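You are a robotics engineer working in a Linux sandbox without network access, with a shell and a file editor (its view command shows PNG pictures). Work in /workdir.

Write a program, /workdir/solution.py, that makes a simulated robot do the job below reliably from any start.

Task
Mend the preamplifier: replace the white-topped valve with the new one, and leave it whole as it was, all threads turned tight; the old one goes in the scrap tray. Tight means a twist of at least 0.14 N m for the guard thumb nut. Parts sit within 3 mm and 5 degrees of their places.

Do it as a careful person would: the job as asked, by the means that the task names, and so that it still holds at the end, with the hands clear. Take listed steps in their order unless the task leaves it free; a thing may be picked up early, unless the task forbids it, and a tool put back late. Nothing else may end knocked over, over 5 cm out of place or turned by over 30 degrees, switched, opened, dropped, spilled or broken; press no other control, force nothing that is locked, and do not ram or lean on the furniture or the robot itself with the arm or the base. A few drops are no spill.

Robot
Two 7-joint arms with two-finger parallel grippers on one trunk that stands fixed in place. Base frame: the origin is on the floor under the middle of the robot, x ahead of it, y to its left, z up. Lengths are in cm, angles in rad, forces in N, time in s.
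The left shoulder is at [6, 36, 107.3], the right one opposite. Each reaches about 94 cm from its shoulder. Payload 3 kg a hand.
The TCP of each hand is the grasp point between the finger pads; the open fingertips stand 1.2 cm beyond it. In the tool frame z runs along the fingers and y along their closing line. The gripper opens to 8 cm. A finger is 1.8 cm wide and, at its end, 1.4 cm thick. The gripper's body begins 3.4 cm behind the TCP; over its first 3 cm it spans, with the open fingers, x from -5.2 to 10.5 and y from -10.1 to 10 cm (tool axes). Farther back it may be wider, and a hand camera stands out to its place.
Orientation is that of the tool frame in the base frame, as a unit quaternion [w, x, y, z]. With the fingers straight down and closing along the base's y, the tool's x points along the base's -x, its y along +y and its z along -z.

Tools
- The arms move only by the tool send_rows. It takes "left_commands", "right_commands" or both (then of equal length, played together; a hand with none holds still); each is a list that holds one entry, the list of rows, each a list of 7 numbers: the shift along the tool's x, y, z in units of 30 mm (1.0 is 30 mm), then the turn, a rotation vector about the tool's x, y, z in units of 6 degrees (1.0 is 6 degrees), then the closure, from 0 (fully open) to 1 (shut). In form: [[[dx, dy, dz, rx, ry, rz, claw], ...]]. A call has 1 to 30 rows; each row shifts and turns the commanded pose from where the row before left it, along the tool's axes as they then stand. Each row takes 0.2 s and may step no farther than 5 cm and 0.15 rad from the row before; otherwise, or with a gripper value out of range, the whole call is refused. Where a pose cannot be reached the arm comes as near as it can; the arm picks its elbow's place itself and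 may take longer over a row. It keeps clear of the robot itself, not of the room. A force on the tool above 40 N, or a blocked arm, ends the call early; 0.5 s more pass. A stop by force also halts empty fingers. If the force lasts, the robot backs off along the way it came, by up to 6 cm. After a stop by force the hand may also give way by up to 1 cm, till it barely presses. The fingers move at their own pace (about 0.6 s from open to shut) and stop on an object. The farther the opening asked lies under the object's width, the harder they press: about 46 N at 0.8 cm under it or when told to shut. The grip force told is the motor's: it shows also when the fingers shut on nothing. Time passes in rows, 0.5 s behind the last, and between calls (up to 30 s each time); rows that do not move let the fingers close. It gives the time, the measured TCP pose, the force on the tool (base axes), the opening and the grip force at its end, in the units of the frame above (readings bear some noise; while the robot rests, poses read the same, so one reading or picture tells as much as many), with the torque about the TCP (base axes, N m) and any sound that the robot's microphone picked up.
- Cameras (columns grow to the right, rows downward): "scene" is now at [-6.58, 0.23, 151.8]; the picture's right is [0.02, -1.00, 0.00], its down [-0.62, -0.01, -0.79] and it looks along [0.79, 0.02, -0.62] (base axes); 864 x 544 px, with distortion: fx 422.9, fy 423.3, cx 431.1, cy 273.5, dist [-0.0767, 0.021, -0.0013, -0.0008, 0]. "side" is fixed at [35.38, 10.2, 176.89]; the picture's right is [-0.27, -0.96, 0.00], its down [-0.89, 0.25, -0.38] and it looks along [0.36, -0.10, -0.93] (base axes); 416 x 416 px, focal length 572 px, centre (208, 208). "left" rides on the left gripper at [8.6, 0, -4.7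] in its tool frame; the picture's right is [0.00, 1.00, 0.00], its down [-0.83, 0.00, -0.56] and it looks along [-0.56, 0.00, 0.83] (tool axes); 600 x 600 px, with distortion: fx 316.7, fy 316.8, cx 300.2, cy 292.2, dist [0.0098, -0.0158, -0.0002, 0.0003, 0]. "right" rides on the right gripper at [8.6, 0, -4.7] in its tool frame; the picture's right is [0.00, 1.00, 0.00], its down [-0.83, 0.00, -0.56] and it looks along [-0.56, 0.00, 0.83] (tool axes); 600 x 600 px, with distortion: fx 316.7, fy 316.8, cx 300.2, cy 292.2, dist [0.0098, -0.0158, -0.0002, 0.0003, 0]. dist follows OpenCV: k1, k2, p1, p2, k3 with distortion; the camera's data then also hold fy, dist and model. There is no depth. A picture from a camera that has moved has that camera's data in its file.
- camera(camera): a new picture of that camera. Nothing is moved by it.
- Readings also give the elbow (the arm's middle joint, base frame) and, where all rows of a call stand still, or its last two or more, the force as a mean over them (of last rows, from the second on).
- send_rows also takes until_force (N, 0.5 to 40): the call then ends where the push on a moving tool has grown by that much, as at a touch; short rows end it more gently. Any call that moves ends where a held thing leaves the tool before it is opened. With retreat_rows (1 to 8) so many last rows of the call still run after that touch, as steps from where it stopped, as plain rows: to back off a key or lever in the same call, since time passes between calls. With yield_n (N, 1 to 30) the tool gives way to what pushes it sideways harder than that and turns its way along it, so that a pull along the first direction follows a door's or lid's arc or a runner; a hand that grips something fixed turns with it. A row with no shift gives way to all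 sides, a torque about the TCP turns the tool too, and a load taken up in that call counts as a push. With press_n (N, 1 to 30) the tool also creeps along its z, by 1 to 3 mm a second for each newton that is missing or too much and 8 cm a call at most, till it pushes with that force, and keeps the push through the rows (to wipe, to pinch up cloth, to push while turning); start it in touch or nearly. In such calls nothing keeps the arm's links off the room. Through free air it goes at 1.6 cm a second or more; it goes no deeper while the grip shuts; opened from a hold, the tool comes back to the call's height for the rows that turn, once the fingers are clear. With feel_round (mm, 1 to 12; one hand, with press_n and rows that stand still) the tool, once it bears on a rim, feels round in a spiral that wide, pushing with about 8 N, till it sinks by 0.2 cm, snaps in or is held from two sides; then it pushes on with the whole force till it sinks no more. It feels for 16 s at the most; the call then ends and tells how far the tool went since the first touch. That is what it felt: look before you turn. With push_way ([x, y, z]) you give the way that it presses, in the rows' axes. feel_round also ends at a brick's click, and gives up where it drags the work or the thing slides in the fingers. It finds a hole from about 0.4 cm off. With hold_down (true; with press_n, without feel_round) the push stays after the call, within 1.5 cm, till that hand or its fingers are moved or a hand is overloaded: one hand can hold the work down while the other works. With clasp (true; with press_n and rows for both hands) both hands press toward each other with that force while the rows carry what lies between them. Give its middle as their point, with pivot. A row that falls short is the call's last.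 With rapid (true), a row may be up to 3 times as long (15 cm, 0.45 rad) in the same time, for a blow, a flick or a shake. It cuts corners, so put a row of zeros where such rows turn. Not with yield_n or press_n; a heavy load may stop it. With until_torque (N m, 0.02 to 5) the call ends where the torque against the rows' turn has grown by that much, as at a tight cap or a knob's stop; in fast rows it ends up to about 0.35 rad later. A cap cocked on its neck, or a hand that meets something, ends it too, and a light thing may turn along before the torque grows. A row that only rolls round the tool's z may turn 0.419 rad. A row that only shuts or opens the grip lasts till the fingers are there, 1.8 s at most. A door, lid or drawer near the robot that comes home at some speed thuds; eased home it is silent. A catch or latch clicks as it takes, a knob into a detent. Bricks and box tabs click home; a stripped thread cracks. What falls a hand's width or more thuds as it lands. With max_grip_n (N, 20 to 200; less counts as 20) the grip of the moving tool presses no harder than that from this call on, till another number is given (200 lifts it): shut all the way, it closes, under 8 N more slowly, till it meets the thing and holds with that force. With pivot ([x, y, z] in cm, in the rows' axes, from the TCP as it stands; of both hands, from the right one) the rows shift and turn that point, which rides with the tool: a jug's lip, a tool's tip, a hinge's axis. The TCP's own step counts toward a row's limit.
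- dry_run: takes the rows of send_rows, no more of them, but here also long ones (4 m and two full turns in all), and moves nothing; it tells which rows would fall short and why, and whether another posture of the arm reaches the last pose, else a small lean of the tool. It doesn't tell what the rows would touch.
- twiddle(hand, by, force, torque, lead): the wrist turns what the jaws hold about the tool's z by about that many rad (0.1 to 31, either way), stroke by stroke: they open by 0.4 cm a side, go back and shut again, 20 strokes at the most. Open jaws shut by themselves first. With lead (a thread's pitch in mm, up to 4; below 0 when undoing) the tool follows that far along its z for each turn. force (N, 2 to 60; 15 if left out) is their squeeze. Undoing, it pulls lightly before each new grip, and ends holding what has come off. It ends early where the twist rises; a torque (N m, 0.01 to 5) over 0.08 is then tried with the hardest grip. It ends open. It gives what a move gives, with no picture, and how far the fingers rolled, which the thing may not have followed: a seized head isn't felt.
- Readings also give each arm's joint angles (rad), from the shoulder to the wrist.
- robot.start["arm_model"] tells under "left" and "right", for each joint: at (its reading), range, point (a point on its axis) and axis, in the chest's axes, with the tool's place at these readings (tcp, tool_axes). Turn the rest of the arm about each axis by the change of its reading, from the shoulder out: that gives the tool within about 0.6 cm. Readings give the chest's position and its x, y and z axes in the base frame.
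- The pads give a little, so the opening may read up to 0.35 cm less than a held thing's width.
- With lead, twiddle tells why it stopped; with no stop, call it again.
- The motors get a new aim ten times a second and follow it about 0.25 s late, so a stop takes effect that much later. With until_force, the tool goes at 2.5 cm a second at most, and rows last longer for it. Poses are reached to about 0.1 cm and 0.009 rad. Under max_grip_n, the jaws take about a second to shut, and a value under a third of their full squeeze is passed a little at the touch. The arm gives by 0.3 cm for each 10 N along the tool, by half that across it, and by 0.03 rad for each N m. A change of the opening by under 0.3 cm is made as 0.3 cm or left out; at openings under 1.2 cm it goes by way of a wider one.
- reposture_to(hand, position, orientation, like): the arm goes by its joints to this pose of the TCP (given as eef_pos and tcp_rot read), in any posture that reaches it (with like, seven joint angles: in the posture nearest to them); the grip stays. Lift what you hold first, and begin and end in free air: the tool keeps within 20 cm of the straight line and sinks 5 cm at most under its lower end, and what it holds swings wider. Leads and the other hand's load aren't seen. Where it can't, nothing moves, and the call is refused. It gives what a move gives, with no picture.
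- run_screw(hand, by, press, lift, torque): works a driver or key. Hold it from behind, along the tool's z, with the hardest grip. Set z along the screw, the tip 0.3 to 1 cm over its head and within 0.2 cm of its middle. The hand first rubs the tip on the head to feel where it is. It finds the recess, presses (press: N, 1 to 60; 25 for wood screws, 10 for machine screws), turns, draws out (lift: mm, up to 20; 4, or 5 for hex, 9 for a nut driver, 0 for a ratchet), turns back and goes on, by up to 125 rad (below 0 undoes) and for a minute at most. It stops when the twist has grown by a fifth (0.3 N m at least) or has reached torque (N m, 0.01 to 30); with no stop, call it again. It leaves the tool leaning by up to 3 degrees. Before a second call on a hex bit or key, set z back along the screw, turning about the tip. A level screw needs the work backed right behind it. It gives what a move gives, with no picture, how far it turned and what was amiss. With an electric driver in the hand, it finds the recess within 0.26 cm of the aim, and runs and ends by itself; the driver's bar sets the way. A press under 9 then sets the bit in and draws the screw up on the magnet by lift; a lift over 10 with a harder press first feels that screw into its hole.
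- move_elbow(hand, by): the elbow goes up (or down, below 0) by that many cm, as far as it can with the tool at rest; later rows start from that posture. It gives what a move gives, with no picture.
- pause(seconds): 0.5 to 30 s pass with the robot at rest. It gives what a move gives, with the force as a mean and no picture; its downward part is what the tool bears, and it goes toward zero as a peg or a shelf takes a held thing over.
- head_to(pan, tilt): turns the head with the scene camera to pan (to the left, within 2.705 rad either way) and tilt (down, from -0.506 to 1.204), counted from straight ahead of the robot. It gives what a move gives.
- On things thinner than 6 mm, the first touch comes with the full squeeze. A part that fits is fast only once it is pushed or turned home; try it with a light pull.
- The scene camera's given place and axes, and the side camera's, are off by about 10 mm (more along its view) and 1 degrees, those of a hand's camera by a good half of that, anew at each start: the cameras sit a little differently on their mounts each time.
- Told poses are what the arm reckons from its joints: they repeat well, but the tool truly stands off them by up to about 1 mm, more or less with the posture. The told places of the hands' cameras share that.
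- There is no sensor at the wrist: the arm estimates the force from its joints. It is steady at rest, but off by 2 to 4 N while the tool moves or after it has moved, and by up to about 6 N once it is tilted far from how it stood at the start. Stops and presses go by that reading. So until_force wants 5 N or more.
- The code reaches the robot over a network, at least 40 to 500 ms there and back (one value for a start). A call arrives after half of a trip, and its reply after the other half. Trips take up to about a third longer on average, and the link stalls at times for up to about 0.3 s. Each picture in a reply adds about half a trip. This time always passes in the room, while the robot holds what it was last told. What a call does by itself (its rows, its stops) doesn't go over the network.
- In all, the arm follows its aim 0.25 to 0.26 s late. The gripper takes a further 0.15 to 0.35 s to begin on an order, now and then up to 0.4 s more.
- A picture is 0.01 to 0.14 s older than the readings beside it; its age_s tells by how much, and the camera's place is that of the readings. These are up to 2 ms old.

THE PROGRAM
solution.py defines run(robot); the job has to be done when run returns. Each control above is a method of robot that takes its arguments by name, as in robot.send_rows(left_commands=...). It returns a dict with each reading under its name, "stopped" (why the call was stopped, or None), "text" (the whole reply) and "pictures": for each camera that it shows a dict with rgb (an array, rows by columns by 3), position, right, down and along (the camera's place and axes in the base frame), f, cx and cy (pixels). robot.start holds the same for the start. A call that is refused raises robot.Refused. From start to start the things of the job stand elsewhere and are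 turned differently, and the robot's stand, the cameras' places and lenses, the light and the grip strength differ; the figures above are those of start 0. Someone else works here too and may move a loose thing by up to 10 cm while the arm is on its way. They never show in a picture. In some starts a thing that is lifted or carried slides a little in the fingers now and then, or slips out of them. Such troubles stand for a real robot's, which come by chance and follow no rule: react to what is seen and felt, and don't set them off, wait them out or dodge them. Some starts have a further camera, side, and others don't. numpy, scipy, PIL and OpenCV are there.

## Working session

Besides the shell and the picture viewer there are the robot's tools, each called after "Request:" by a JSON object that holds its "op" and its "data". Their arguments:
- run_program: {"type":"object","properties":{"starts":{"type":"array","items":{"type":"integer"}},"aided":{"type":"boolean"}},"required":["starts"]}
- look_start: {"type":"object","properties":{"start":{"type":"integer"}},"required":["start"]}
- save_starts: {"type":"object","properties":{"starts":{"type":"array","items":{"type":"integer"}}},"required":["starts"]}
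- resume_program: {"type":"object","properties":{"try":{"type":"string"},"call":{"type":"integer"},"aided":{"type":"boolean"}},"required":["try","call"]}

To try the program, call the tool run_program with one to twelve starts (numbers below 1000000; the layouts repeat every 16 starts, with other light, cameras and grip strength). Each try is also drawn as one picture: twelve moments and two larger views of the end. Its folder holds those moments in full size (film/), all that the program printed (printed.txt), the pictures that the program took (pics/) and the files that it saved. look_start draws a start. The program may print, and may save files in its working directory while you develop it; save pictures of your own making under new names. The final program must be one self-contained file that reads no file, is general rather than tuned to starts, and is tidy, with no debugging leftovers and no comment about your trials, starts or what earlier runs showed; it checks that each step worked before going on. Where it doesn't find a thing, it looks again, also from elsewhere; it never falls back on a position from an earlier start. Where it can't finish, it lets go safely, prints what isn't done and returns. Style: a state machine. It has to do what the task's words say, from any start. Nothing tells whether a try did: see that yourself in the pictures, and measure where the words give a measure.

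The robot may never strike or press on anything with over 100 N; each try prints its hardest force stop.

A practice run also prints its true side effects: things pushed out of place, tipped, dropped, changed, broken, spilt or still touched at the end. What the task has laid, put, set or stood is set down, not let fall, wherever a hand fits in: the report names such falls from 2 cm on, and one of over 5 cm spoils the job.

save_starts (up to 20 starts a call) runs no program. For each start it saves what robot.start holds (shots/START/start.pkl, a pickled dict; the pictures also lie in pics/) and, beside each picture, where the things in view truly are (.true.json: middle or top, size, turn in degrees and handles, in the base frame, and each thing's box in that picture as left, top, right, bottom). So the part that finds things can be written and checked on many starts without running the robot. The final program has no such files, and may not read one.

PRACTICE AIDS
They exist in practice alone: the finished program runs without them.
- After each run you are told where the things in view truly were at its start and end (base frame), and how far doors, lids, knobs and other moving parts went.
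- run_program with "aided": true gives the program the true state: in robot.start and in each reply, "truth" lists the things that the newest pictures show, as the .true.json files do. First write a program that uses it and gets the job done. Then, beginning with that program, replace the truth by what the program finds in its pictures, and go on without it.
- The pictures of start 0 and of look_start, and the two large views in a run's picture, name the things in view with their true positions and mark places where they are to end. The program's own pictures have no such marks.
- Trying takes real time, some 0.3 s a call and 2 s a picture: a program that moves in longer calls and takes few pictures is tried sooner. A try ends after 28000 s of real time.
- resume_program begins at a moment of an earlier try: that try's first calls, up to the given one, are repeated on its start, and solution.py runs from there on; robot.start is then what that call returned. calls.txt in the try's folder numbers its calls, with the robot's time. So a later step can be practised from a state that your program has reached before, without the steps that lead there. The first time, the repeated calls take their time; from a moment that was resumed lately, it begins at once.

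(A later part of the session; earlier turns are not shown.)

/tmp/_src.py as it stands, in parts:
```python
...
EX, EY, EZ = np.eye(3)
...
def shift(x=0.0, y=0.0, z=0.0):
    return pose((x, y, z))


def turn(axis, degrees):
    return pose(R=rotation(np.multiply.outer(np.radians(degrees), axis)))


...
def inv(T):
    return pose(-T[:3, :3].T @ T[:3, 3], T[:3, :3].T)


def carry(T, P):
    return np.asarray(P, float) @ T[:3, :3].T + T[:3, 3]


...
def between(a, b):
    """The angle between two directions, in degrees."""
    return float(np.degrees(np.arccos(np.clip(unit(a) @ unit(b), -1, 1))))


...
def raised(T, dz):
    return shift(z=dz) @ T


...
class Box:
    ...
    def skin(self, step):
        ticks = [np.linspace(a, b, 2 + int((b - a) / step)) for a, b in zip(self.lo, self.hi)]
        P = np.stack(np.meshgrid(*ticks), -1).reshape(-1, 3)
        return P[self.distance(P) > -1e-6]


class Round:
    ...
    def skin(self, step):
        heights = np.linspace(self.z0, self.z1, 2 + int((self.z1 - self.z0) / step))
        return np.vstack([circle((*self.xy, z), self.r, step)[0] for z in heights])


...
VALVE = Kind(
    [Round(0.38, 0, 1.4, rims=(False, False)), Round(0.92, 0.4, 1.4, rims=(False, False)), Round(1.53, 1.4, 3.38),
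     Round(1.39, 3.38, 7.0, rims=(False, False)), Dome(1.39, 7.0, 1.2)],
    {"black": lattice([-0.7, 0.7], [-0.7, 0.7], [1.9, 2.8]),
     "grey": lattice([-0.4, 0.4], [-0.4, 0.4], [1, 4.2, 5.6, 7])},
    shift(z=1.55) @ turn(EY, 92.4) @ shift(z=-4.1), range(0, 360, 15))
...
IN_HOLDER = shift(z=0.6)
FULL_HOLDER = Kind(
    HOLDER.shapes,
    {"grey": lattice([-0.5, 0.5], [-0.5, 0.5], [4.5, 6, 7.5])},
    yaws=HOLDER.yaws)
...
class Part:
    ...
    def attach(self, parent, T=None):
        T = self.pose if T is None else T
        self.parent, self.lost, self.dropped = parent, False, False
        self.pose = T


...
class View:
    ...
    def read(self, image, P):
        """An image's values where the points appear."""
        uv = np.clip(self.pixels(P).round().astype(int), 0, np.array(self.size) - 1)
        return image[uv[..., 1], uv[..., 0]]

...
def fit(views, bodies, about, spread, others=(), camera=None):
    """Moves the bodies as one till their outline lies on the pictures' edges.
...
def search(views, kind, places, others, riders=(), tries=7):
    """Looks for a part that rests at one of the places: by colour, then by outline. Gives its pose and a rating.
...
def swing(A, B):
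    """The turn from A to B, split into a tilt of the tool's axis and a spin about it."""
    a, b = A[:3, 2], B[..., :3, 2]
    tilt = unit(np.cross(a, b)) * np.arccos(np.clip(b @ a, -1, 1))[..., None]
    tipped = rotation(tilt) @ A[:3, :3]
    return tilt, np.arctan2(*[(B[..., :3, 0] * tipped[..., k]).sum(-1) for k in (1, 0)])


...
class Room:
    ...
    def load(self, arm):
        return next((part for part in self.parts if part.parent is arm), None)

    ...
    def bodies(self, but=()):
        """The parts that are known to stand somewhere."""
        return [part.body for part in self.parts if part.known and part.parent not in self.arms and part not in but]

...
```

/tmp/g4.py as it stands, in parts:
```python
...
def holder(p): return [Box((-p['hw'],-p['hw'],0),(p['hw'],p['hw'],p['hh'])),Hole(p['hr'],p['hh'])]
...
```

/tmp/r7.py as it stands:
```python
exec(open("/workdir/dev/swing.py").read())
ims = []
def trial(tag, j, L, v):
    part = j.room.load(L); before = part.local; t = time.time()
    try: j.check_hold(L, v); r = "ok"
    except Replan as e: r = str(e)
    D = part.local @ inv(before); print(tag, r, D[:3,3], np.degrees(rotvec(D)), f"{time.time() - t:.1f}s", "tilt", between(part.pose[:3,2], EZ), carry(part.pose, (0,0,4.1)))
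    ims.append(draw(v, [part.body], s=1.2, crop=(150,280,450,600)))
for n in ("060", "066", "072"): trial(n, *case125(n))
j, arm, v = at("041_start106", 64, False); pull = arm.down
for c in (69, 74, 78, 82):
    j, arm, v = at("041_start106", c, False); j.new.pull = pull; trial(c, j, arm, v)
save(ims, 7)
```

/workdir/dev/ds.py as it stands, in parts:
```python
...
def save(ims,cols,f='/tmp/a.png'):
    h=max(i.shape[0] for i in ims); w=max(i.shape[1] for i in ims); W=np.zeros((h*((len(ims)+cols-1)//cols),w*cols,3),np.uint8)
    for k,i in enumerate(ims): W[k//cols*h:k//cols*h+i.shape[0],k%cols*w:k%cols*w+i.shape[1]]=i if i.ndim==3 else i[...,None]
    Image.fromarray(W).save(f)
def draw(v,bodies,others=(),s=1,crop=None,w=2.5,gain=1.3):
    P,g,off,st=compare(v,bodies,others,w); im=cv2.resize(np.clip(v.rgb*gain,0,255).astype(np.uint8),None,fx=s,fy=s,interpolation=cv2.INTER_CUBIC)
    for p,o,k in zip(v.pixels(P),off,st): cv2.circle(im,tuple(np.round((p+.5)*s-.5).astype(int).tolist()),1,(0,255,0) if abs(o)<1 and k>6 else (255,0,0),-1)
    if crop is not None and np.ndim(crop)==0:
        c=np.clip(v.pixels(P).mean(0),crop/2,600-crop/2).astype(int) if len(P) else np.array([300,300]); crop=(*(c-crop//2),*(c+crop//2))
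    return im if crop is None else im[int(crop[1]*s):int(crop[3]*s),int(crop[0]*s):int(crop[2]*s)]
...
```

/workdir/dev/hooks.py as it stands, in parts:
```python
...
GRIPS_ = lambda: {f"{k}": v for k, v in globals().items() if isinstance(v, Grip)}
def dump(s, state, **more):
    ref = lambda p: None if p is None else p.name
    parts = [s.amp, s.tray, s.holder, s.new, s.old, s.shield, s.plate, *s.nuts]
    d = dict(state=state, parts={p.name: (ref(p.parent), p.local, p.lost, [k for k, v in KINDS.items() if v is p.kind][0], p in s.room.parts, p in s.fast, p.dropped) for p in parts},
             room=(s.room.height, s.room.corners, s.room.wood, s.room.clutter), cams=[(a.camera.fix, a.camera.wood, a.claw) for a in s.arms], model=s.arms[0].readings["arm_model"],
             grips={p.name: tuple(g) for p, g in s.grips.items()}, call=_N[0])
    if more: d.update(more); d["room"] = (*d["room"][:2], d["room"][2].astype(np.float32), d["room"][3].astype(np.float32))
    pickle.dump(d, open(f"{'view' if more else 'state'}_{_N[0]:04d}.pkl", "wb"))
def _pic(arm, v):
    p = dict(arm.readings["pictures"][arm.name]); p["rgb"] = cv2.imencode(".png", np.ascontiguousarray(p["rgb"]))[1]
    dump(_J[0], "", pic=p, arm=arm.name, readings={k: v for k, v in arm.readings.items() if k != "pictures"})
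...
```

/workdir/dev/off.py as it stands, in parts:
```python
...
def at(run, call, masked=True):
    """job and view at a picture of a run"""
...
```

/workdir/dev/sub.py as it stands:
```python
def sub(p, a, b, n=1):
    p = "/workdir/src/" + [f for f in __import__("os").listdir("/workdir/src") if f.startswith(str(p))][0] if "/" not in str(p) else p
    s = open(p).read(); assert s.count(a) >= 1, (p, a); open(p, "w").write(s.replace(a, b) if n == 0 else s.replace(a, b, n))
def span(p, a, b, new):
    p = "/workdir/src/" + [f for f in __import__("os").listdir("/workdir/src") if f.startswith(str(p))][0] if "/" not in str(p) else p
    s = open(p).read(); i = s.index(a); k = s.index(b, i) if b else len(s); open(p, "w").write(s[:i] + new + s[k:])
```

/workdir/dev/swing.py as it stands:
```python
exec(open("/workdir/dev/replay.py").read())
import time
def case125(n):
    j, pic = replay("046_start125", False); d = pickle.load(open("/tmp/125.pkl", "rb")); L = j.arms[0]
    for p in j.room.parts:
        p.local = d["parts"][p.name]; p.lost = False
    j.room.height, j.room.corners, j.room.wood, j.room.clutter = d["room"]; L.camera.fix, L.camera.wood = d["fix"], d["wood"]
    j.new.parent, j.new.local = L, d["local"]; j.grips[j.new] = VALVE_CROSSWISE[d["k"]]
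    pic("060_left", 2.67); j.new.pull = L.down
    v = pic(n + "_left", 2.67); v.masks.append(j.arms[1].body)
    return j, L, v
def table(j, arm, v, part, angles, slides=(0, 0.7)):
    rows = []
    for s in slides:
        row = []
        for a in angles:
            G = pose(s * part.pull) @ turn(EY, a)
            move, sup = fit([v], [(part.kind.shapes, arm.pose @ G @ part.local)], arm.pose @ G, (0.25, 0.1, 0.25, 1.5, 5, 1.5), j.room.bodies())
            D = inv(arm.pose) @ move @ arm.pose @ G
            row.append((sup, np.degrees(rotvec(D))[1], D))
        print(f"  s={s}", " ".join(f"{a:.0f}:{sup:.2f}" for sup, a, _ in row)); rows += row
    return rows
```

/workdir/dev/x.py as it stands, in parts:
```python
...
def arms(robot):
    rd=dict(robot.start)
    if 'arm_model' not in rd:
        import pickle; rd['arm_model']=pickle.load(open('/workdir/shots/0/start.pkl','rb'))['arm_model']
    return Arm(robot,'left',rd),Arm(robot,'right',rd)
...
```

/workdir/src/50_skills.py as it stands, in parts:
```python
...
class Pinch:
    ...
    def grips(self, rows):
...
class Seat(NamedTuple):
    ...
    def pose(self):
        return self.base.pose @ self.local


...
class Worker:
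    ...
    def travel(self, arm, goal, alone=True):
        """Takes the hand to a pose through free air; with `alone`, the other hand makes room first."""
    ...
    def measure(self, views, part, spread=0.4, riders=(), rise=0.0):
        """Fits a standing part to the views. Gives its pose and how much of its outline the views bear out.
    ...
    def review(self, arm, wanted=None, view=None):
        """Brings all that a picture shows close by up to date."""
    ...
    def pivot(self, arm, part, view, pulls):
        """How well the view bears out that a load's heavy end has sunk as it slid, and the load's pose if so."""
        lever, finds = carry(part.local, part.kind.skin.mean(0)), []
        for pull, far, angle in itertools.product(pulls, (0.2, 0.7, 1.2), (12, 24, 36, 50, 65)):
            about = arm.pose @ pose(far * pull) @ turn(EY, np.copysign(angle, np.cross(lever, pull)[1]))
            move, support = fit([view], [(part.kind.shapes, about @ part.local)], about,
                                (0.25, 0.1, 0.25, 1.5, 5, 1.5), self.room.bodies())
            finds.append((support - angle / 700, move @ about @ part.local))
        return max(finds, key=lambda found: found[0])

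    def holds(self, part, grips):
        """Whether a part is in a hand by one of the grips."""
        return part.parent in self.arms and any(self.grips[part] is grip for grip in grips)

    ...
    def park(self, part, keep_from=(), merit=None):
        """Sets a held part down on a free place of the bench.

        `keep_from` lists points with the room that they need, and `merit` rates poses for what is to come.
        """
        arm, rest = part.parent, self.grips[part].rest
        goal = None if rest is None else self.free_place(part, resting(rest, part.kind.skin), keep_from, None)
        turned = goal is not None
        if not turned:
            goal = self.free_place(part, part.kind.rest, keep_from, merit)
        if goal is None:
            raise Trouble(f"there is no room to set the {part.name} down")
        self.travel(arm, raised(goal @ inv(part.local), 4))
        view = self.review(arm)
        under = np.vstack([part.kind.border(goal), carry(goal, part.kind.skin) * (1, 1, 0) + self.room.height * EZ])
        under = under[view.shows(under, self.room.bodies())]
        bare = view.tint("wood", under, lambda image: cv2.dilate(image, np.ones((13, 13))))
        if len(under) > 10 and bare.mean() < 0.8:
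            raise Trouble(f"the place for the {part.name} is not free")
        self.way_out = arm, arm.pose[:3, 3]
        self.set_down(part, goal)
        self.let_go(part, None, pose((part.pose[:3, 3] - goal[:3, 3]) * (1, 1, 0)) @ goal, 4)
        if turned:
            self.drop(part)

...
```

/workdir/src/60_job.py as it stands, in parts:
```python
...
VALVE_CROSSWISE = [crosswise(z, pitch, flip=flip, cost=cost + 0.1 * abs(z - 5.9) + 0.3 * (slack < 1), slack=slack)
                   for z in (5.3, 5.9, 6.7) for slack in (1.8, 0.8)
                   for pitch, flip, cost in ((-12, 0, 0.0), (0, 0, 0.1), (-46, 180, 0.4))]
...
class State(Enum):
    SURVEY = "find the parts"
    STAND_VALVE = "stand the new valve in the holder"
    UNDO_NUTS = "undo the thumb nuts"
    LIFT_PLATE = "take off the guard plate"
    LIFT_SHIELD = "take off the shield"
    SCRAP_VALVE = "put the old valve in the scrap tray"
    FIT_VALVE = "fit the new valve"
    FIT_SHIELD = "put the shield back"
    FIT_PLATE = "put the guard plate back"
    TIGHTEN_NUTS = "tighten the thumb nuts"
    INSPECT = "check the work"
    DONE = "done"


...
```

View /tmp/a.png

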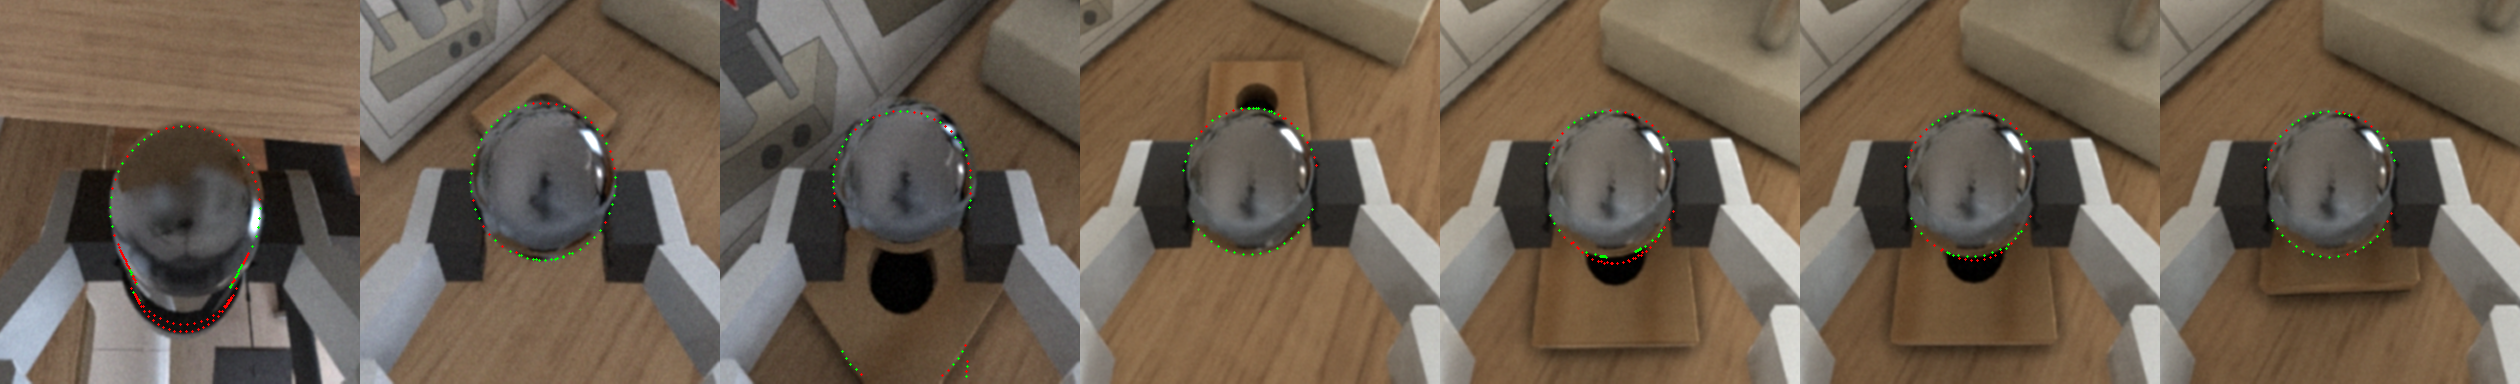

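```bash
cd /workdir; cat > /tmp/e4.py <<'EOF'
exec(open("dev/sub.py").read())
span(50, "        lever, finds = carry(part.local", "    def holds(self", '''        lever, finds = carry(part.local, part.kind.skin.mean(0)) * (1, 0, 1), [(0.0, part.pose)]
        for pull, far, angle in itertools.product([*pulls, EZ], (0.2, 0.7, 1.2), (12, 24, 36, 50, 65)):
            if angle < between(lever, pull):
                about = arm.pose @ pose(far * pull) @ turn(EY, np.copysign(angle, np.cross(lever, pull)[1]))
                move, support = fit([view], [(part.kind.shapes, about @ part.local)], about,
                                    (0.25, 0.1, 0.25, 1.5, 5, 1.5), self.room.bodies())
                finds.append((support - angle / 700, move @ about @ part.local))
        return max(finds, key=lambda found: found[0])

''')
sub(50, "self.travel(arm, raised(goal @ inv(part.local), 4))\n        view = self.review(arm)", "self.travel(arm, raised(goal @ inv(part.local), 4 + self.grips[part].doubt))\n        view = self.review(arm)")
EOF
python /tmp/e4.py; OMP_NUM_THREADS=1 timeout 500 python /tmp/r7.py
cat > /tmp/r8.py <<'EOF'
exec(open("/workdir/dev/swing.py").read())
_N = [0]; exec(_h[_h.index("def dump("):_h.index("def _pic(")])
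os.chdir("/workdir/runs/046_start125")
j, L, v = case125("060"); _N[0] = 47; dump(j, "STAND_VALVE")
_N[0] = 50; dump(j, "STAND_VALVE")
j.new.attach(j.holder, j.holder.pose @ IN_HOLDER); j.holder.kind = FULL_HOLDER
_N[0] = 59; dump(j, "UNDO_NUTS")
print(len(j.room.clutter), j.amp.pose[:3,3])
EOF
OMP_NUM_THREADS=1 timeout 500 python /tmp/r8.py; ls runs/046_start125; cat dev/build.sh; cat dev/x_topple.py
```

```text
060 ok [-0. -0.  0.] [0. 0. 0.] 0.1s tilt 92.71790421168875 [69.03 39.39 85.37]
066 the new valve has swung round in the fingers [ 0.26 -0.04  0.78] [-0.   12.98 -0.1 ] 0.8s tilt 12.732590250174312 [71.68 35.92 88.  ]
072 the new valve has swung round in the fingers [-0.08  0.03  1.04] [ 0.08 13.79  0.31] 0.8s tilt 14.071675024772691 [76.28 30.55 85.08]
69 the new valve has swung round in the fingers [-0.06 -0.05  0.35] [ 0.02 27.53 -0.05] 0.8s tilt 27.479780801752153 [69.59 30.04 88.17]
74 the new valve has swung round in the fingers [-0.32 -0.02  0.15] [-0.02 13.35 -0.1 ] 0.8s tilt 13.390069130353186 [72.97 24.87 85.81]
78 the new valve has swung round in the fingers [-0.2  -0.02  0.08] [-0.1  12.25 -0.35] 0.8s tilt 12.490383023235738 [72.89 24.88 85.93]
82 the new valve has swung round in the fingers [-0.15 -0.    0.32] [ 0.   26.38  0.  ] 0.8s tilt 26.877578276424167 [73.3  24.93 85.45]
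10280 [71.15 14.96 79.88]
calls.txt
film
film.png
pics
printed.txt
solution.py
state_0047.pkl
state_0050.pkl
state_0059.pkl
#!/bin/bash
# build.sh [dev]: concatenates src into solution.py; with "dev" appends the logging hooks
cd /workdir; cat src/*.py > solution.py
if [ "$1" = dev ]; then sed "s/@INJECT@/$(cat dev/inject.txt)/" dev/hooks.py >> solution.py; fi
python -m py_compile solution.py
# dev set-up: lay the shield on its side and turn a nut upside down
def tip(part, grips):
    log("SETUP", part.name, j.take(part, grips, lifts=(3, 0)).name); j.park(part); j.recover(State.FIT_SHIELD, Replan())
tip(j.shield, [upending(7, 3.85, s, 0, *l) for s in range(0, 360, 15) for l in ((-44, 46), (70, -20))] )
tip(j.nuts[1], [upending(0.95, 2.05, s, 0, *l) for s in range(0, 360, 15) for l in ((-20, 52), (52, -20))])
keep = UPENDING[LYING_NUT]; UPENDING[LYING_NUT] = [upending(0.8, 2.05, 0, 90, -20, 50), upending(0.8, 2.05, 180, -90, 50, -20)]
for _ in range(3):
    if j.nuts[1].kind is LYING_NUT: j.rearrange(j.nuts[1], NUT_GRIPS); j.recover(State.FIT_SHIELD, Replan())
UPENDING[LYING_NUT] = keep; log("SETUP DONE")
```

```bash
cd /workdir; cat > dev/x_swing.py <<'EOF'
j.grips[j.new] = VALVE_CROSSWISE[0]; j.arms[0].claw = 1.0
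def _stop(): raise Gone
j.undo_nuts = _stop
EOF
cat > dev/x_fallen.py <<'EOF'
j.arms[0].claw = 1 - 4.55 / 8
def _stop(): raise Gone
j.undo_nuts = _stop
EOF
python - <<'EOF'
import pickle
d = pickle.load(open("/workdir/runs/046_start125/state_0059.pkl","rb")); d["state"]="FIT_VALVE"; pickle.dump(d, open("/workdir/runs/046_start125/state_0059.pkl","wb"))
EOF
printf '046_start125 50 x_swing.py\n046_start125 59 x_fallen.py\n' > dev/resume.txt; ./dev/build.sh dev
```

```text
(no output)
```

Request:
{"op": "resume_program", "data": {"try": "runs/046_start125", "call": 50, "aided": true}}

```text
start 125: the program ran to its end; ended at 180 s after 32 calls; force stops 0; side effects: none; picture: runs/047_start125/film.png
truly, at the start (base frame, cm): guard plate middle [71.1, 15.0, 93.9], turned -90.0 degrees; valve middle [69.2, 39.5, 81.5], turned 82.0 degrees; valve shield middle [71.1, 15.0, 88.8], turned -90.0 degrees; guard thumb nut middle [71.1, 20.6, 95.1], turned -90.0 degrees; guard thumb nut middle [71.1, 9.4, 95.1], turned -90.0 degrees; white-topped valve middle [71.1, 15.0, 88.7], turned -90.0 degrees; scrap tray top [73.6, -19.8, 80.4], turned -57.0 degrees; scrap tray middle [73.6, -19.8, 81.2], turned -57.0 degrees; pencil middle [92.3, -13.4, 88.9], turned -29.0 degrees; pen middle [92.6, -16.5, 87.5], turned 29.0 degrees; pen middle [94.9, -17.8, 87.5], turned 91.0 degrees
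truly, at the end (base frame, cm): guard plate middle [71.1, 15.0, 93.9], turned -90.0 degrees; valve middle [73.4, 25.0, 81.5], turned 81.0 degrees; valve shield middle [71.1, 15.0, 88.8], turned -90.0 degrees; guard thumb nut middle [71.1, 20.6, 95.1], turned -90.0 degrees; guard thumb nut middle [71.1, 9.4, 95.1], turned -90.0 degrees; white-topped valve middle [71.1, 15.0, 88.7], turned -90.0 degrees; scrap tray top [73.6, -19.8, 80.4], turned -57.0 degrees; valve holder middle [75.6, 31.6, 81.0], turned -93.0 degrees; valve preamplifier middle [72.3, 15.0, 87.7], turned -90.0 degrees; preamplifier leaflet middle [90.5, 17.4, 93.3], turned -88.0 degrees; fern middle [88.0, 53.0, 91.9], turned -90.0 degrees
truly, parts that move: top sideboard drawer slides from 0 (shut) to 308 (open) mm: 0 at the start, 0 to 0 on the way, 0 at the end; left sideboard door turns from 0 (shut) to 108 (open) degrees: 0 at the start, 0 to 0 on the way, 0 at the end
Trying to stand the new valve in the holder: the new valve has swung round in the fingers
GONE
```

```bash
cd /workdir; cut -c1-200 runs/047_start125/log.txt | sed 's/ q=\[.*\] cpu/ cpu/' | head -90
```

```text
[50 116s] STATE STAND_VALVE
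[51 119s]     l send_rows 6  p=[75.57 31.76 89.19] yaw=133.5 lean=77.9 F=[-2.4  0.5 -1.1] Mz=0.24 gap=2.63 cpu=0.5
[51 119s]   vantage holder [-4.65  5.24  0.  ]
[52 120s]     l send_rows 5  p=[70.86 37.06 89.22] yaw=133.4 lean=77.8 F=[-1.9  0.6 -2.1] Mz=0.27 gap=2.63 cpu=0.1
[53 120s]     l camera   p=[70.86 37.06 89.22] yaw=133.4 lean=77.8 F=[-1.9  0.6 -2.1] Mz=0.27 gap=2.63 cpu=0.0
[53 120s]   SLIDE new valve sup=0.24 move=[0.3  0.   1.37] belief ERR [-0.71 -0.04 -1.75] yaw -48.0/122.0 tilt 0.4/24
[53 120s]   PIVOT new valve sup=0.79 (0.9624964225782638, 13.637383505745255) ERR [-0.44  0.04 -0.54] yaw -48.0/122.0 tilt 13.4/24
[53 120s] TROUBLE STAND_VALVE: the new valve has swung round in the fingers
[53 120s] STATE STAND_VALVE
[54 131s]     l send_rows 26  p=[71.67 40.83 87.51] yaw=0.8 lean=28.0 F=[ 1.   1.9 -0.8] Mz=0.03 gap=2.63 cpu=4.0
[55 131s]     l camera   p=[71.67 40.83 87.51] yaw=0.8 lean=28.0 F=[ 1.   1.9 -0.8] Mz=0.03 gap=2.63 cpu=0.0
[55 131s]   SLIDE new valve sup=0.54 move=[0.15 0.   0.28] belief ERR [-0.45  0.12 -0.52] yaw -1.5/-36.0 tilt 92.4/78
[55 131s]   measure holder sup=0.87 d=[-0.09 -0.1  -0.  ] at [75.53 31.52 79.88] -3.12 ERR [-0.07 -0.08 -0.12] yaw -3.1/-93.0 tilt 0.0/0
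[56 134s]     l send_rows 8 {'until_force': 6.0} p=[71.7  40.89 84.53] yaw=0.3 lean=28.0 F=[ 1.5  1.7 -0.5] Mz=0.06 gap=2.63 cpu=0.2
[57 137s]     l send_rows 17 {'until_force': 6.0} p=[71.72 40.96 83.68] yaw=0.4 lean=28.4 F=[ 0.   1.2 -1. ] Mz=0.09 gap=2.63 cpu=0.0 stopped in row 9: TO
[57 137s]   let go new valve [77.41 41.04 82.53] [77.41 41.04 81.61]
[58 138s]     l send_rows 1  p=[71.72 40.95 83.69] yaw=0.4 lean=28.4 F=[ 0.   1.1 -0.8] Mz=0.09 gap=4.54 cpu=0.0
[59 140s]     l send_rows 5  p=[71.67 40.91 87.66] yaw=0.3 lean=28.2 F=[ 1.   2.1 -1.2] Mz=-0.10 gap=4.54 cpu=0.0
[59 140s]   choose new valve ('left', array([-0.2 ,  0.  ,  5.94]), array([ 0.98,  0.  , -0.21]))
[60 141s]     l send_rows 1  p=[71.67 40.93 87.66] yaw=0.4 lean=28.2 F=[ 0.9  2.  -1.2] Mz=-0.10 gap=4.54 cpu=0.1
[61 143s]     l send_rows 3  p=[71.51 41.05 85.6 ] yaw=-0.2 lean=14.3 F=[ 0.2  1.3 -0.3] Mz=-0.04 gap=4.54 cpu=0.1
[62 143s]     l camera   p=[71.51 41.05 85.6 ] yaw=-0.2 lean=14.3 F=[ 0.2  1.3 -0.3] Mz=-0.04 gap=4.54 cpu=0.0
[62 143s]   measure holder sup=0.88 d=[ 0.03 -0.02  0.  ] at [75.57 31.5  79.88] -3.19 ERR [-0.03 -0.1  -0.12] yaw -3.2/-93.0 tilt 0.0/0
[62 143s]   measure new valve sup=0.41 d=[ 0.42 -0.22  0.  ] at [77.83 40.82 81.61] -0.17 ERR [ 1.03 -0.07 -0.07] yaw -0.2/-107.0 tilt 92.4/93
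[63 144s]     l send_rows 2  p=[71.86 40.86 85.56] yaw=-0.1 lean=14.3 F=[ 0.2  1.3 -0.2] Mz=0.21 gap=4.54 cpu=0.1
[64 147s]     l send_rows 9 {'until_force': 6.0} p=[71.93 40.83 81.72] yaw=0.0 lean=14.7 F=[0.7 2.7 0.5] Mz=0.11 gap=4.54 cpu=0.0
[65 147s]     l camera   p=[71.93 40.83 81.72] yaw=0.0 lean=14.7 F=[0.7 2.7 0.5] Mz=0.11 gap=4.54 cpu=0.0
[65 147s]   measure new valve sup=0.57 d=[-0.07  0.03  0.  ] at [77.76 40.85 81.61] -0.12 ERR [ 0.96 -0.04 -0.07] yaw -0.1/-107.0 tilt 92.4/93
[66 149s]     l send_rows 5 {'until_force': 6.0} p=[71.84 40.92 81.39] yaw=-0.1 lean=14.3 F=[1.1 2.4 0.5] Mz=0.10 gap=4.54 cpu=0.1
[67 150s]     l send_rows 2  p=[71.85 40.81 81.61] yaw=-0.1 lean=14.3 F=[ 0.9  2.6 -0.4] Mz=-0.11 gap=4.54 cpu=0.0
[68 152s]     l send_rows 1  p=[71.83 40.85 81.58] yaw=-0.0 lean=14.7 F=[ 0.9  1.6 -0.7] Mz=-0.03 gap=2.66 cpu=0.0
[69 155s]     l send_rows 10  p=[71.83 40.79 84.02] yaw=-0.2 lean=14.7 F=[ 0.2  1.2 -1.2] Mz=-0.20 gap=2.66 cpu=0.0
[70 156s]     l send_rows 3  p=[71.8  40.81 85.56] yaw=-0.0 lean=14.7 F=[ 0.8  0.9 -0.7] Mz=0.01 gap=2.66 cpu=0.0
[71 156s]     l camera   p=[71.8  40.81 85.56] yaw=-0.0 lean=14.7 F=[ 0.8  0.9 -0.7] Mz=0.01 gap=2.66 cpu=0.0
[71 156s]   hold new valve sup=0.72 move=[0. 0. 0.] belief ERR [-0.88  0.01  0.32] yaw 8.1/-108.0 tilt 92.4/93
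[72 165s]     l send_rows 27  p=[75.47 31.72 89.85] yaw=134.2 lean=77.7 F=[-1.7  1.  -0.9] Mz=0.13 gap=2.66 cpu=1.6
[72 165s]   vantage holder [-4.62  5.26 -1.  ]
[73 167s]     l send_rows 5  p=[70.83 37.08 88.85] yaw=133.8 lean=77.7 F=[-0.5  1.3 -0.7] Mz=0.05 gap=2.66 cpu=0.1
[74 167s]     l camera   p=[70.83 37.08 88.85] yaw=133.8 lean=77.7 F=[-0.5  1.3 -0.7] Mz=0.05 gap=2.66 cpu=0.0
[74 167s]   hold new valve sup=0.69 move=[0. 0. 0.] belief ERR [-0.94 -0.06  0.25] yaw -48.2/123.0 tilt 0.5/1
[74 167s]   measure preamplifier sup=0.60 d=[-0.2   0.19 -0.  ] at [70.95 15.16 79.88] 0.42 
[74 167s]   measure holder sup=0.73 d=[-0.16  0.15  0.  ] at [75.41 31.65 79.88] -3.37 ERR [-0.19  0.05 -0.12] yaw -3.4/-93.0 tilt 0.0/0
[74 167s]   measure holder sup=0.73 d=[-0.  0. -0.] at [75.41 31.65 79.88] -3.38 ERR [-0.19  0.05 -0.12] yaw -3.4/-93.0 tilt 0.0/0
[75 169s]     l send_rows 5  p=[75.33 31.72 89.77] yaw=130.6 lean=77.6 F=[-1.5  1.4 -1.7] Mz=0.24 gap=2.66 cpu=0.4
[76 170s]     l send_rows 2  p=[75.21 31.89 88.2 ] yaw=131.6 lean=77.9 F=[-2.4  0.8 -1.7] Mz=0.07 gap=2.66 cpu=0.0
[77 172s]     l send_rows 2  p=[75.21 31.78 88.17] yaw=131.9 lean=78.0 F=[-2.6  0.8 -1.7] Mz=0.00 gap=2.66 cpu=0.0
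[78 173s]     l send_rows 2  p=[75.33 31.79 88.32] yaw=132.1 lean=77.2 F=[-2.3  0.5 -1.6] Mz=-0.04 gap=2.66 cpu=0.0
[79 176s]     l send_rows 14 {'until_force': 6.0} p=[75.34 31.83 86.52] yaw=132.1 lean=77.2 F=[-2.1  1.9  0.4] Mz=0.15 gap=2.66 cpu=0.0 stopped in row 11:
[79 176s]   sink new valve True off=[0.04 0.04 0.11] yaw=-0.07
[80 176s]     l camera   p=[75.34 31.83 86.52] yaw=132.1 lean=77.2 F=[-2.1  1.9  0.4] Mz=0.15 gap=2.66 cpu=0.0
[80 176s]   hold new valve sup=0.73 move=[0. 0. 0.] belief ERR [-0.96 -0.04  0.29] yaw -48.4/122.0 tilt 0.5/1
[80 176s]   let go new valve [75.45 31.69 80.6 ] [75.41 31.65 80.48]
[81 178s]     l send_rows 1  p=[75.34 31.83 86.51] yaw=132.1 lean=77.2 F=[-2.1  2.  -0.4] Mz=0.14 gap=4.57 cpu=0.1
[82 180s]     l send_rows 6  p=[75.28 31.84 91.53] yaw=131.8 lean=77.2 F=[-1.3  2.1 -2.6] Mz=0.06 gap=4.57 cpu=0.0
```

```bash
cd /workdir; cat > /tmp/r9.py <<'EOF'
exec(open("/workdir/dev/off.py").read())
ims = []
for c in (62, 65, 71, 80):
    j, arm, v = at("047_start125", c, False); T = j.new.pose
    t = [t for t in j.arms[0].readings["truth"] if t["name"] == "valve"][0]
    Tt = pose(np.array(t["centre"]) - carry(T, (0,0,4.1))) @ T
    print(c, t["centre"], carry(T, (0,0,4.1)))
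    if c == 62:
        T2, s = j.measure([v], j.new); print(s)
        for d in np.arange(-2, 2.1, 0.25):
            mv, s = fit([v], [(VALVE.shapes, Tt @ shift(z=d))], pose(j.new.middle), (0.1, 0.1, 0, 0, 0, 2), j.room.bodies([j.new])); print(f"{d:.2f} {s:.2f}", mv[:3,3], (inv(Tt) @ mv @ Tt @ shift(z=d))[:3,3])
        T = T2
    ims += [draw(v, [(VALVE.shapes, X)], s=1.5, crop=(150,200,450,600)) for X in (T, Tt)]
save(ims[0::2] + ims[1::2], 4)
EOF
OMP_NUM_THREADS=1 timeout 500 python /tmp/r9.py
```

```text
62 [72.7, 40.9, 81.5] [73.31 41.04 81.43]
0.4117877185344696
-2.00 0.42 [-0.71  1.26  0.  ] [ 0.    0.15 -2.  ]
-1.75 0.37 [ 0.95 -1.66  0.  ] [ 0.   -0.11 -1.75]
-1.50 0.37 [-0.21  0.34  0.  ] [-0.    0.06 -1.49]
-1.25 0.38 [ 0.07 -0.12 -0.  ] [ 0.    0.02 -1.27]
-1.00 0.46 [-0.42  0.71  0.  ] [-0.   0.1 -1. ]
-0.75 0.44 [ 1.3 -2.2 -0. ] [ 0.   -0.1  -0.79]
-0.50 0.44 [-0.76  1.33  0.  ] [-0.    0.13 -0.5 ]
-0.25 0.48 [-0.69  1.18 -0.  ] [-0.    0.11 -0.23]
0.00 0.52 [-0.7   1.23  0.  ] [ 0.    0.12 -0.01]
0.25 0.40 [-0.52  0.98  0.  ] [0.   0.1  0.21]
0.50 0.46 [-0.35  0.66  0.  ] [0.   0.06 0.46]
0.75 0.40 [-0.4  0.7  0. ] [-0.    0.06  0.75]
1.00 0.36 [-0.41  0.69  0.  ] [-0.    0.06  1.01]
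1.25 0.29 [-0.41  0.69  0.  ] [-0.    0.06  1.25]
1.50 0.26 [ 0.07 -0.09  0.  ] [ 0.   -0.01  1.49]
1.75 0.24 [-0.03  0.02  0.  ] [-0.   -0.01  1.77]
2.00 0.20 [ 0.09 -0.12  0.  ] [ 0.   -0.02  1.98]
65 [72.7, 40.9, 81.5] [73.73 40.83 81.43]
71 [72.7, 40.8, 85.5] [73.63 40.81 85.41]
80 [75.4, 31.7, 85.7] [75.47 31.67 84.7 ]
```

View /tmp/a.png

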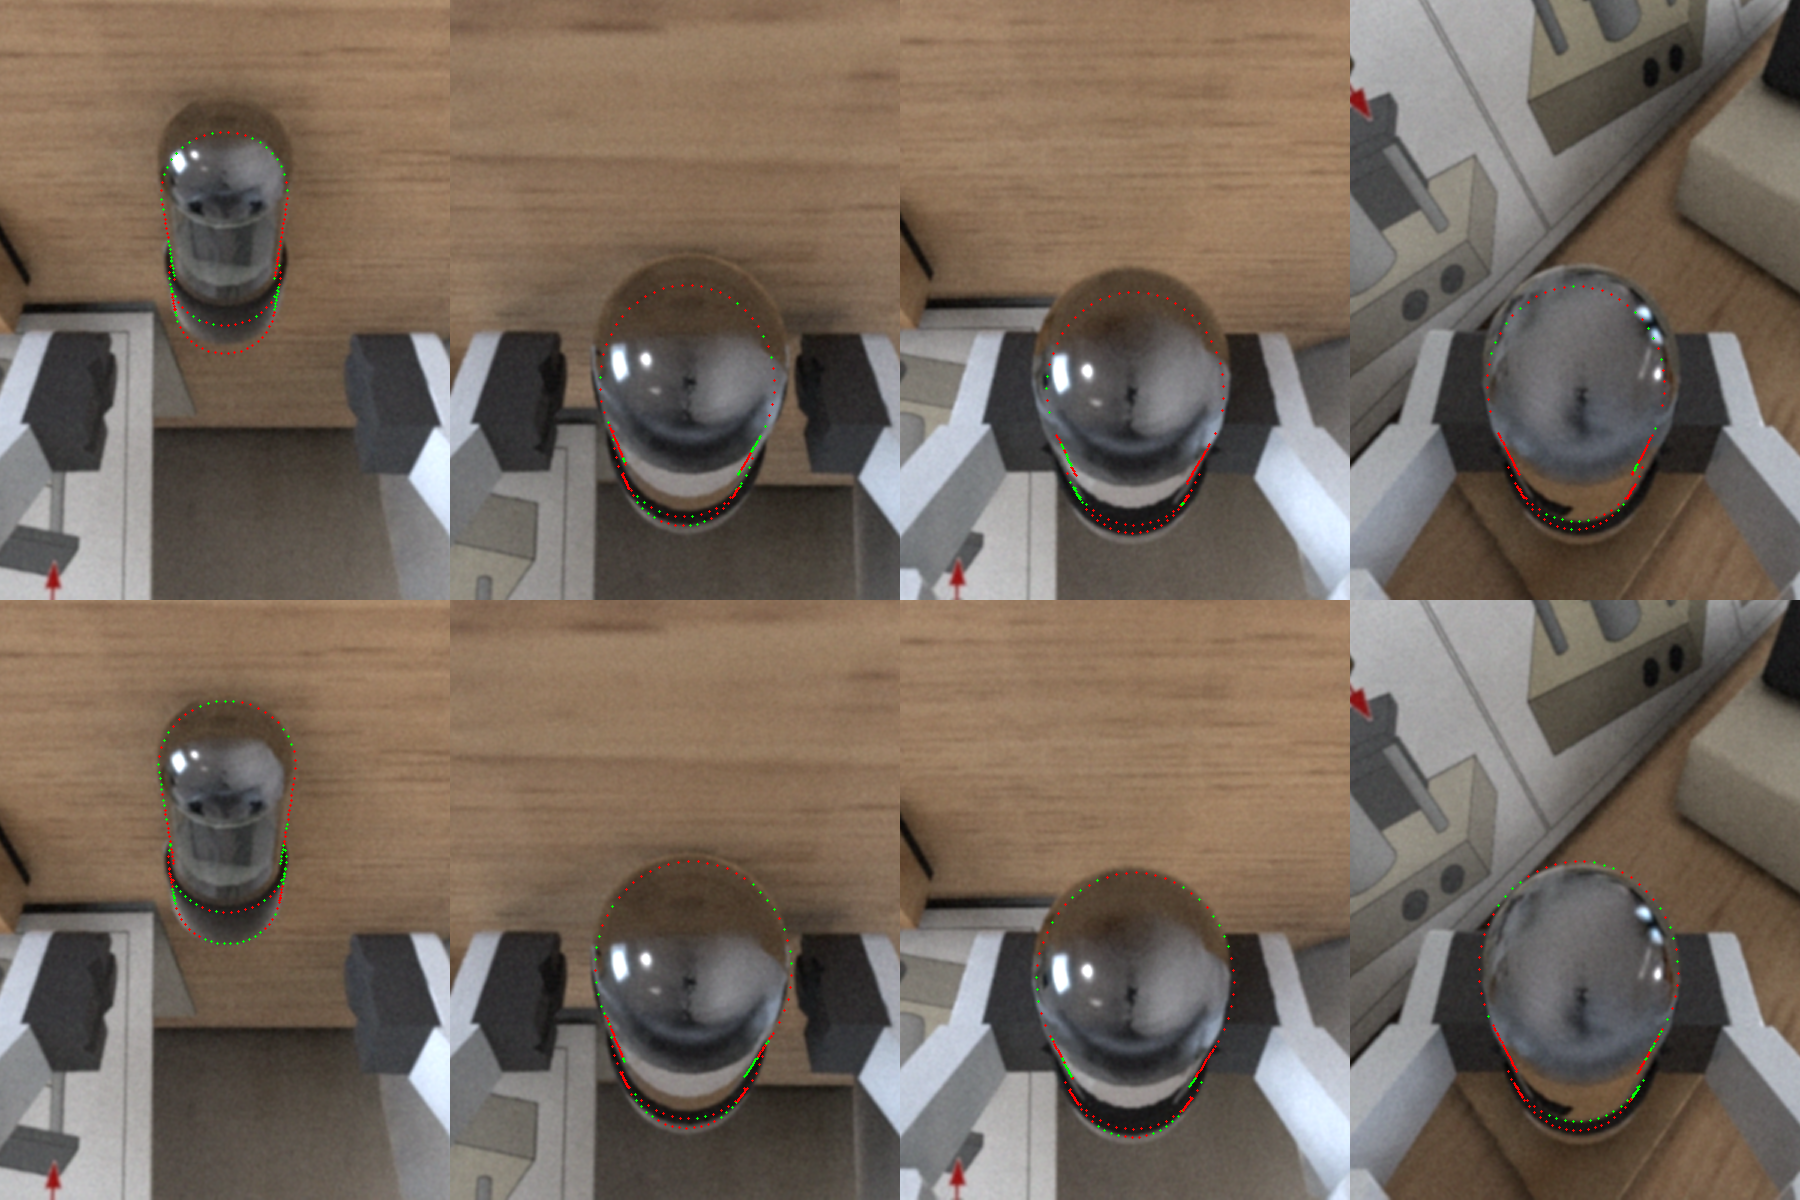

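```bash
cd /workdir; python - <<'EOF'
import re, glob, numpy as np
out=[]
for f in sorted(glob.glob("/workdir/runs/0[234]*/log.txt")):
    if int(f.split("/")[-2][:3]) < 26: continue
    for l in open(f):
        m = re.search(r"measure (new|old) valve sup=(\S+) .*ERR \[(.*?)\].*tilt (\S+)/(\S+)", l)
        if m and float(m[4]) > 80:
            e=np.array(m[3].split(),float); out.append(np.hypot(*e[:2]))
            if np.hypot(*e[:2]) > 0.4: print(f.split("/")[-2], l.strip()[:150])
print(len(out), np.percentile(out,[50,75,90,95,99]))
EOF
```

```text
038_start66 [89 210s]   measure new valve sup=0.61 d=[ 0.09 -0.04  0.  ] at [103.75 -28.64  81.65] -11.52 ERR [ 18.24 -52.83  -0.02] yaw -11.5/-130.0 tilt 92.4/93
038_start66 [95 233s]   measure new valve sup=0.61 d=[0.04 0.02 0.  ] at [103.8  -28.63  81.65] -11.41 ERR [ 18.28 -52.82  -0.02] yaw -11.4/-130.0 tilt 92.4/93
038_start66 [102 257s]   measure new valve sup=0.66 d=[0.05 0.03 0.  ] at [103.85 -28.6   81.65] -11.17 ERR [ 18.33 -52.81  -0.02] yaw -11.2/-130.0 tilt 92.4/93
038_start66 [108 280s]   measure new valve sup=0.50 d=[-0.02  0.15  0.  ] at [103.83 -28.45  81.65] -9.92 ERR [ 18.29 -52.75  -0.02] yaw -9.9/-130.0 tilt 92.4/93
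038_start66 [114 302s]   measure new valve sup=0.61 d=[ 0.03 -0.12  0.  ] at [103.85 -28.58  81.65] -10.81 ERR [ 18.33 -52.81  -0.02] yaw -10.8/-130.0 tilt 92.4/9
038_start66 [120 324s]   measure new valve sup=0.70 d=[ 0.08  0.04 -0.  ] at [103.93 -28.53  81.65] -10.30 ERR [ 18.4  -52.8   -0.02] yaw -10.3/-130.0 tilt 92.4/9
038_start66 [126 346s]   measure new valve sup=0.70 d=[ 0.02 -0.06  0.  ] at [103.95 -28.59  81.65] -10.80 ERR [ 18.43 -52.82  -0.02] yaw -10.8/-130.0 tilt 92.4/9
038_start66 [132 368s]   measure new valve sup=0.44 d=[ 0.06 -0.07  0.  ] at [104.01 -28.65  81.65] -10.86 ERR [ 18.49 -52.88  -0.02] yaw -10.9/-130.0 tilt 92.4/9
038_start66 [138 392s]   measure new valve sup=0.33 d=[-0.06 -0.06 -0.  ] at [103.95 -28.71  81.65] -10.65 ERR [ 18.42 -52.96  -0.02] yaw -10.6/-130.0 tilt 92.4/9
038_start66 [144 414s]   measure new valve sup=0.63 d=[0.02 0.04 0.  ] at [104.04 -28.61  81.65] -10.50 ERR [ 18.51 -52.86  -0.02] yaw -10.5/-130.0 tilt 92.4/93
039_start82 [174 744s]   measure old valve sup=0.24 d=[-0.01 -0.    0.  ] at [102.82 -22.78  81.64] -146.09 ERR [-701.68  410.9  6080.07] yaw -146.1/29.0 tilt 92.
039_start82 [180 758s]   measure old valve sup=0.61 d=[-0.01  0.02  0.  ] at [ 92.54 -22.19  83.85] 179.89 ERR [-711.58  409.12 6080.86] yaw 179.9/29.0 tilt 112.8
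039_start82 [186 771s]   measure old valve sup=0.65 d=[-0.05 -0.01  0.  ] at [ 92.49 -22.21  83.85] 179.77 ERR [-711.63  409.1  6080.86] yaw 179.8/29.0 tilt 112.8
039_start82 [192 783s]   measure old valve sup=0.64 d=[ 0.06 -0.    0.  ] at [ 92.55 -22.21  83.85] 179.67 ERR [-711.57  409.09 6080.86] yaw 179.7/29.0 tilt 112.8
039_start82 [198 795s]   measure old valve sup=0.62 d=[-0.03  0.01  0.  ] at [ 92.52 -22.2   83.85] 179.55 ERR [-711.6   409.1  6080.86] yaw 179.6/29.0 tilt 112.8
039_start82 [204 808s]   measure old valve sup=0.63 d=[-0.02  0.02  0.  ] at [ 92.5  -22.18  83.85] 179.38 ERR [-711.62  409.11 6080.86] yaw 179.4/29.0 tilt 112.8
039_start82 [210 820s]   measure old valve sup=0.59 d=[ 0.14 -0.09  0.  ] at [ 92.63 -22.27  83.85] -179.98 ERR [-711.49  409.06 6080.86] yaw -180.0/29.0 tilt 112
039_start82 [216 832s]   measure old valve sup=0.67 d=[-0.08  0.06  0.  ] at [ 92.55 -22.2   83.85] 179.69 ERR [-711.57  409.1  6080.86] yaw 179.7/29.0 tilt 112.8
039_start82 [222 844s]   measure old valve sup=0.62 d=[ 0.13 -0.03  0.  ] at [ 92.68 -22.24  83.85] 179.95 ERR [-711.44  409.09 6080.86] yaw 179.9/29.0 tilt 112.8
039_start82 [228 856s]   measure old valve sup=0.62 d=[-0.13  0.04  0.  ] at [ 92.55 -22.2   83.85] 179.71 ERR [-711.57  409.11 6080.86] yaw 179.7/29.0 tilt 112.8
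039_start82 [234 868s]   measure old valve sup=0.55 d=[-0.09 -0.27  0.  ] at [ 92.47 -22.47  83.85] -179.76 ERR [-711.65  408.88 6080.86] yaw -179.8/29.0 tilt 112
039_start82 [240 880s]   measure old valve sup=0.59 d=[0.05 0.23 0.  ] at [ 92.52 -22.24  83.85] 179.90 ERR [-711.6   409.08 6080.86] yaw 179.9/29.0 tilt 112.8/59
039_start82 [246 892s]   measure old valve sup=0.46 d=[ 0.11 -0.04  0.  ] at [ 92.63 -22.28  83.85] -179.67 ERR [-711.49  409.07 6080.86] yaw -179.7/29.0 tilt 112
047_start125 [62 143s]   measure new valve sup=0.41 d=[ 0.42 -0.22  0.  ] at [77.83 40.82 81.61] -0.17 ERR [ 1.03 -0.07 -0.07] yaw -0.2/-107.0 tilt 92.4/93
047_start125 [65 147s]   measure new valve sup=0.57 d=[-0.07  0.03  0.  ] at [77.76 40.85 81.61] -0.12 ERR [ 0.96 -0.04 -0.07] yaw -0.1/-107.0 tilt 92.4/93
299 [1.14017543e-01 1.81795289e-01 2.72646510e-01 5.60083669e+01
 8.20807842e+02]
```

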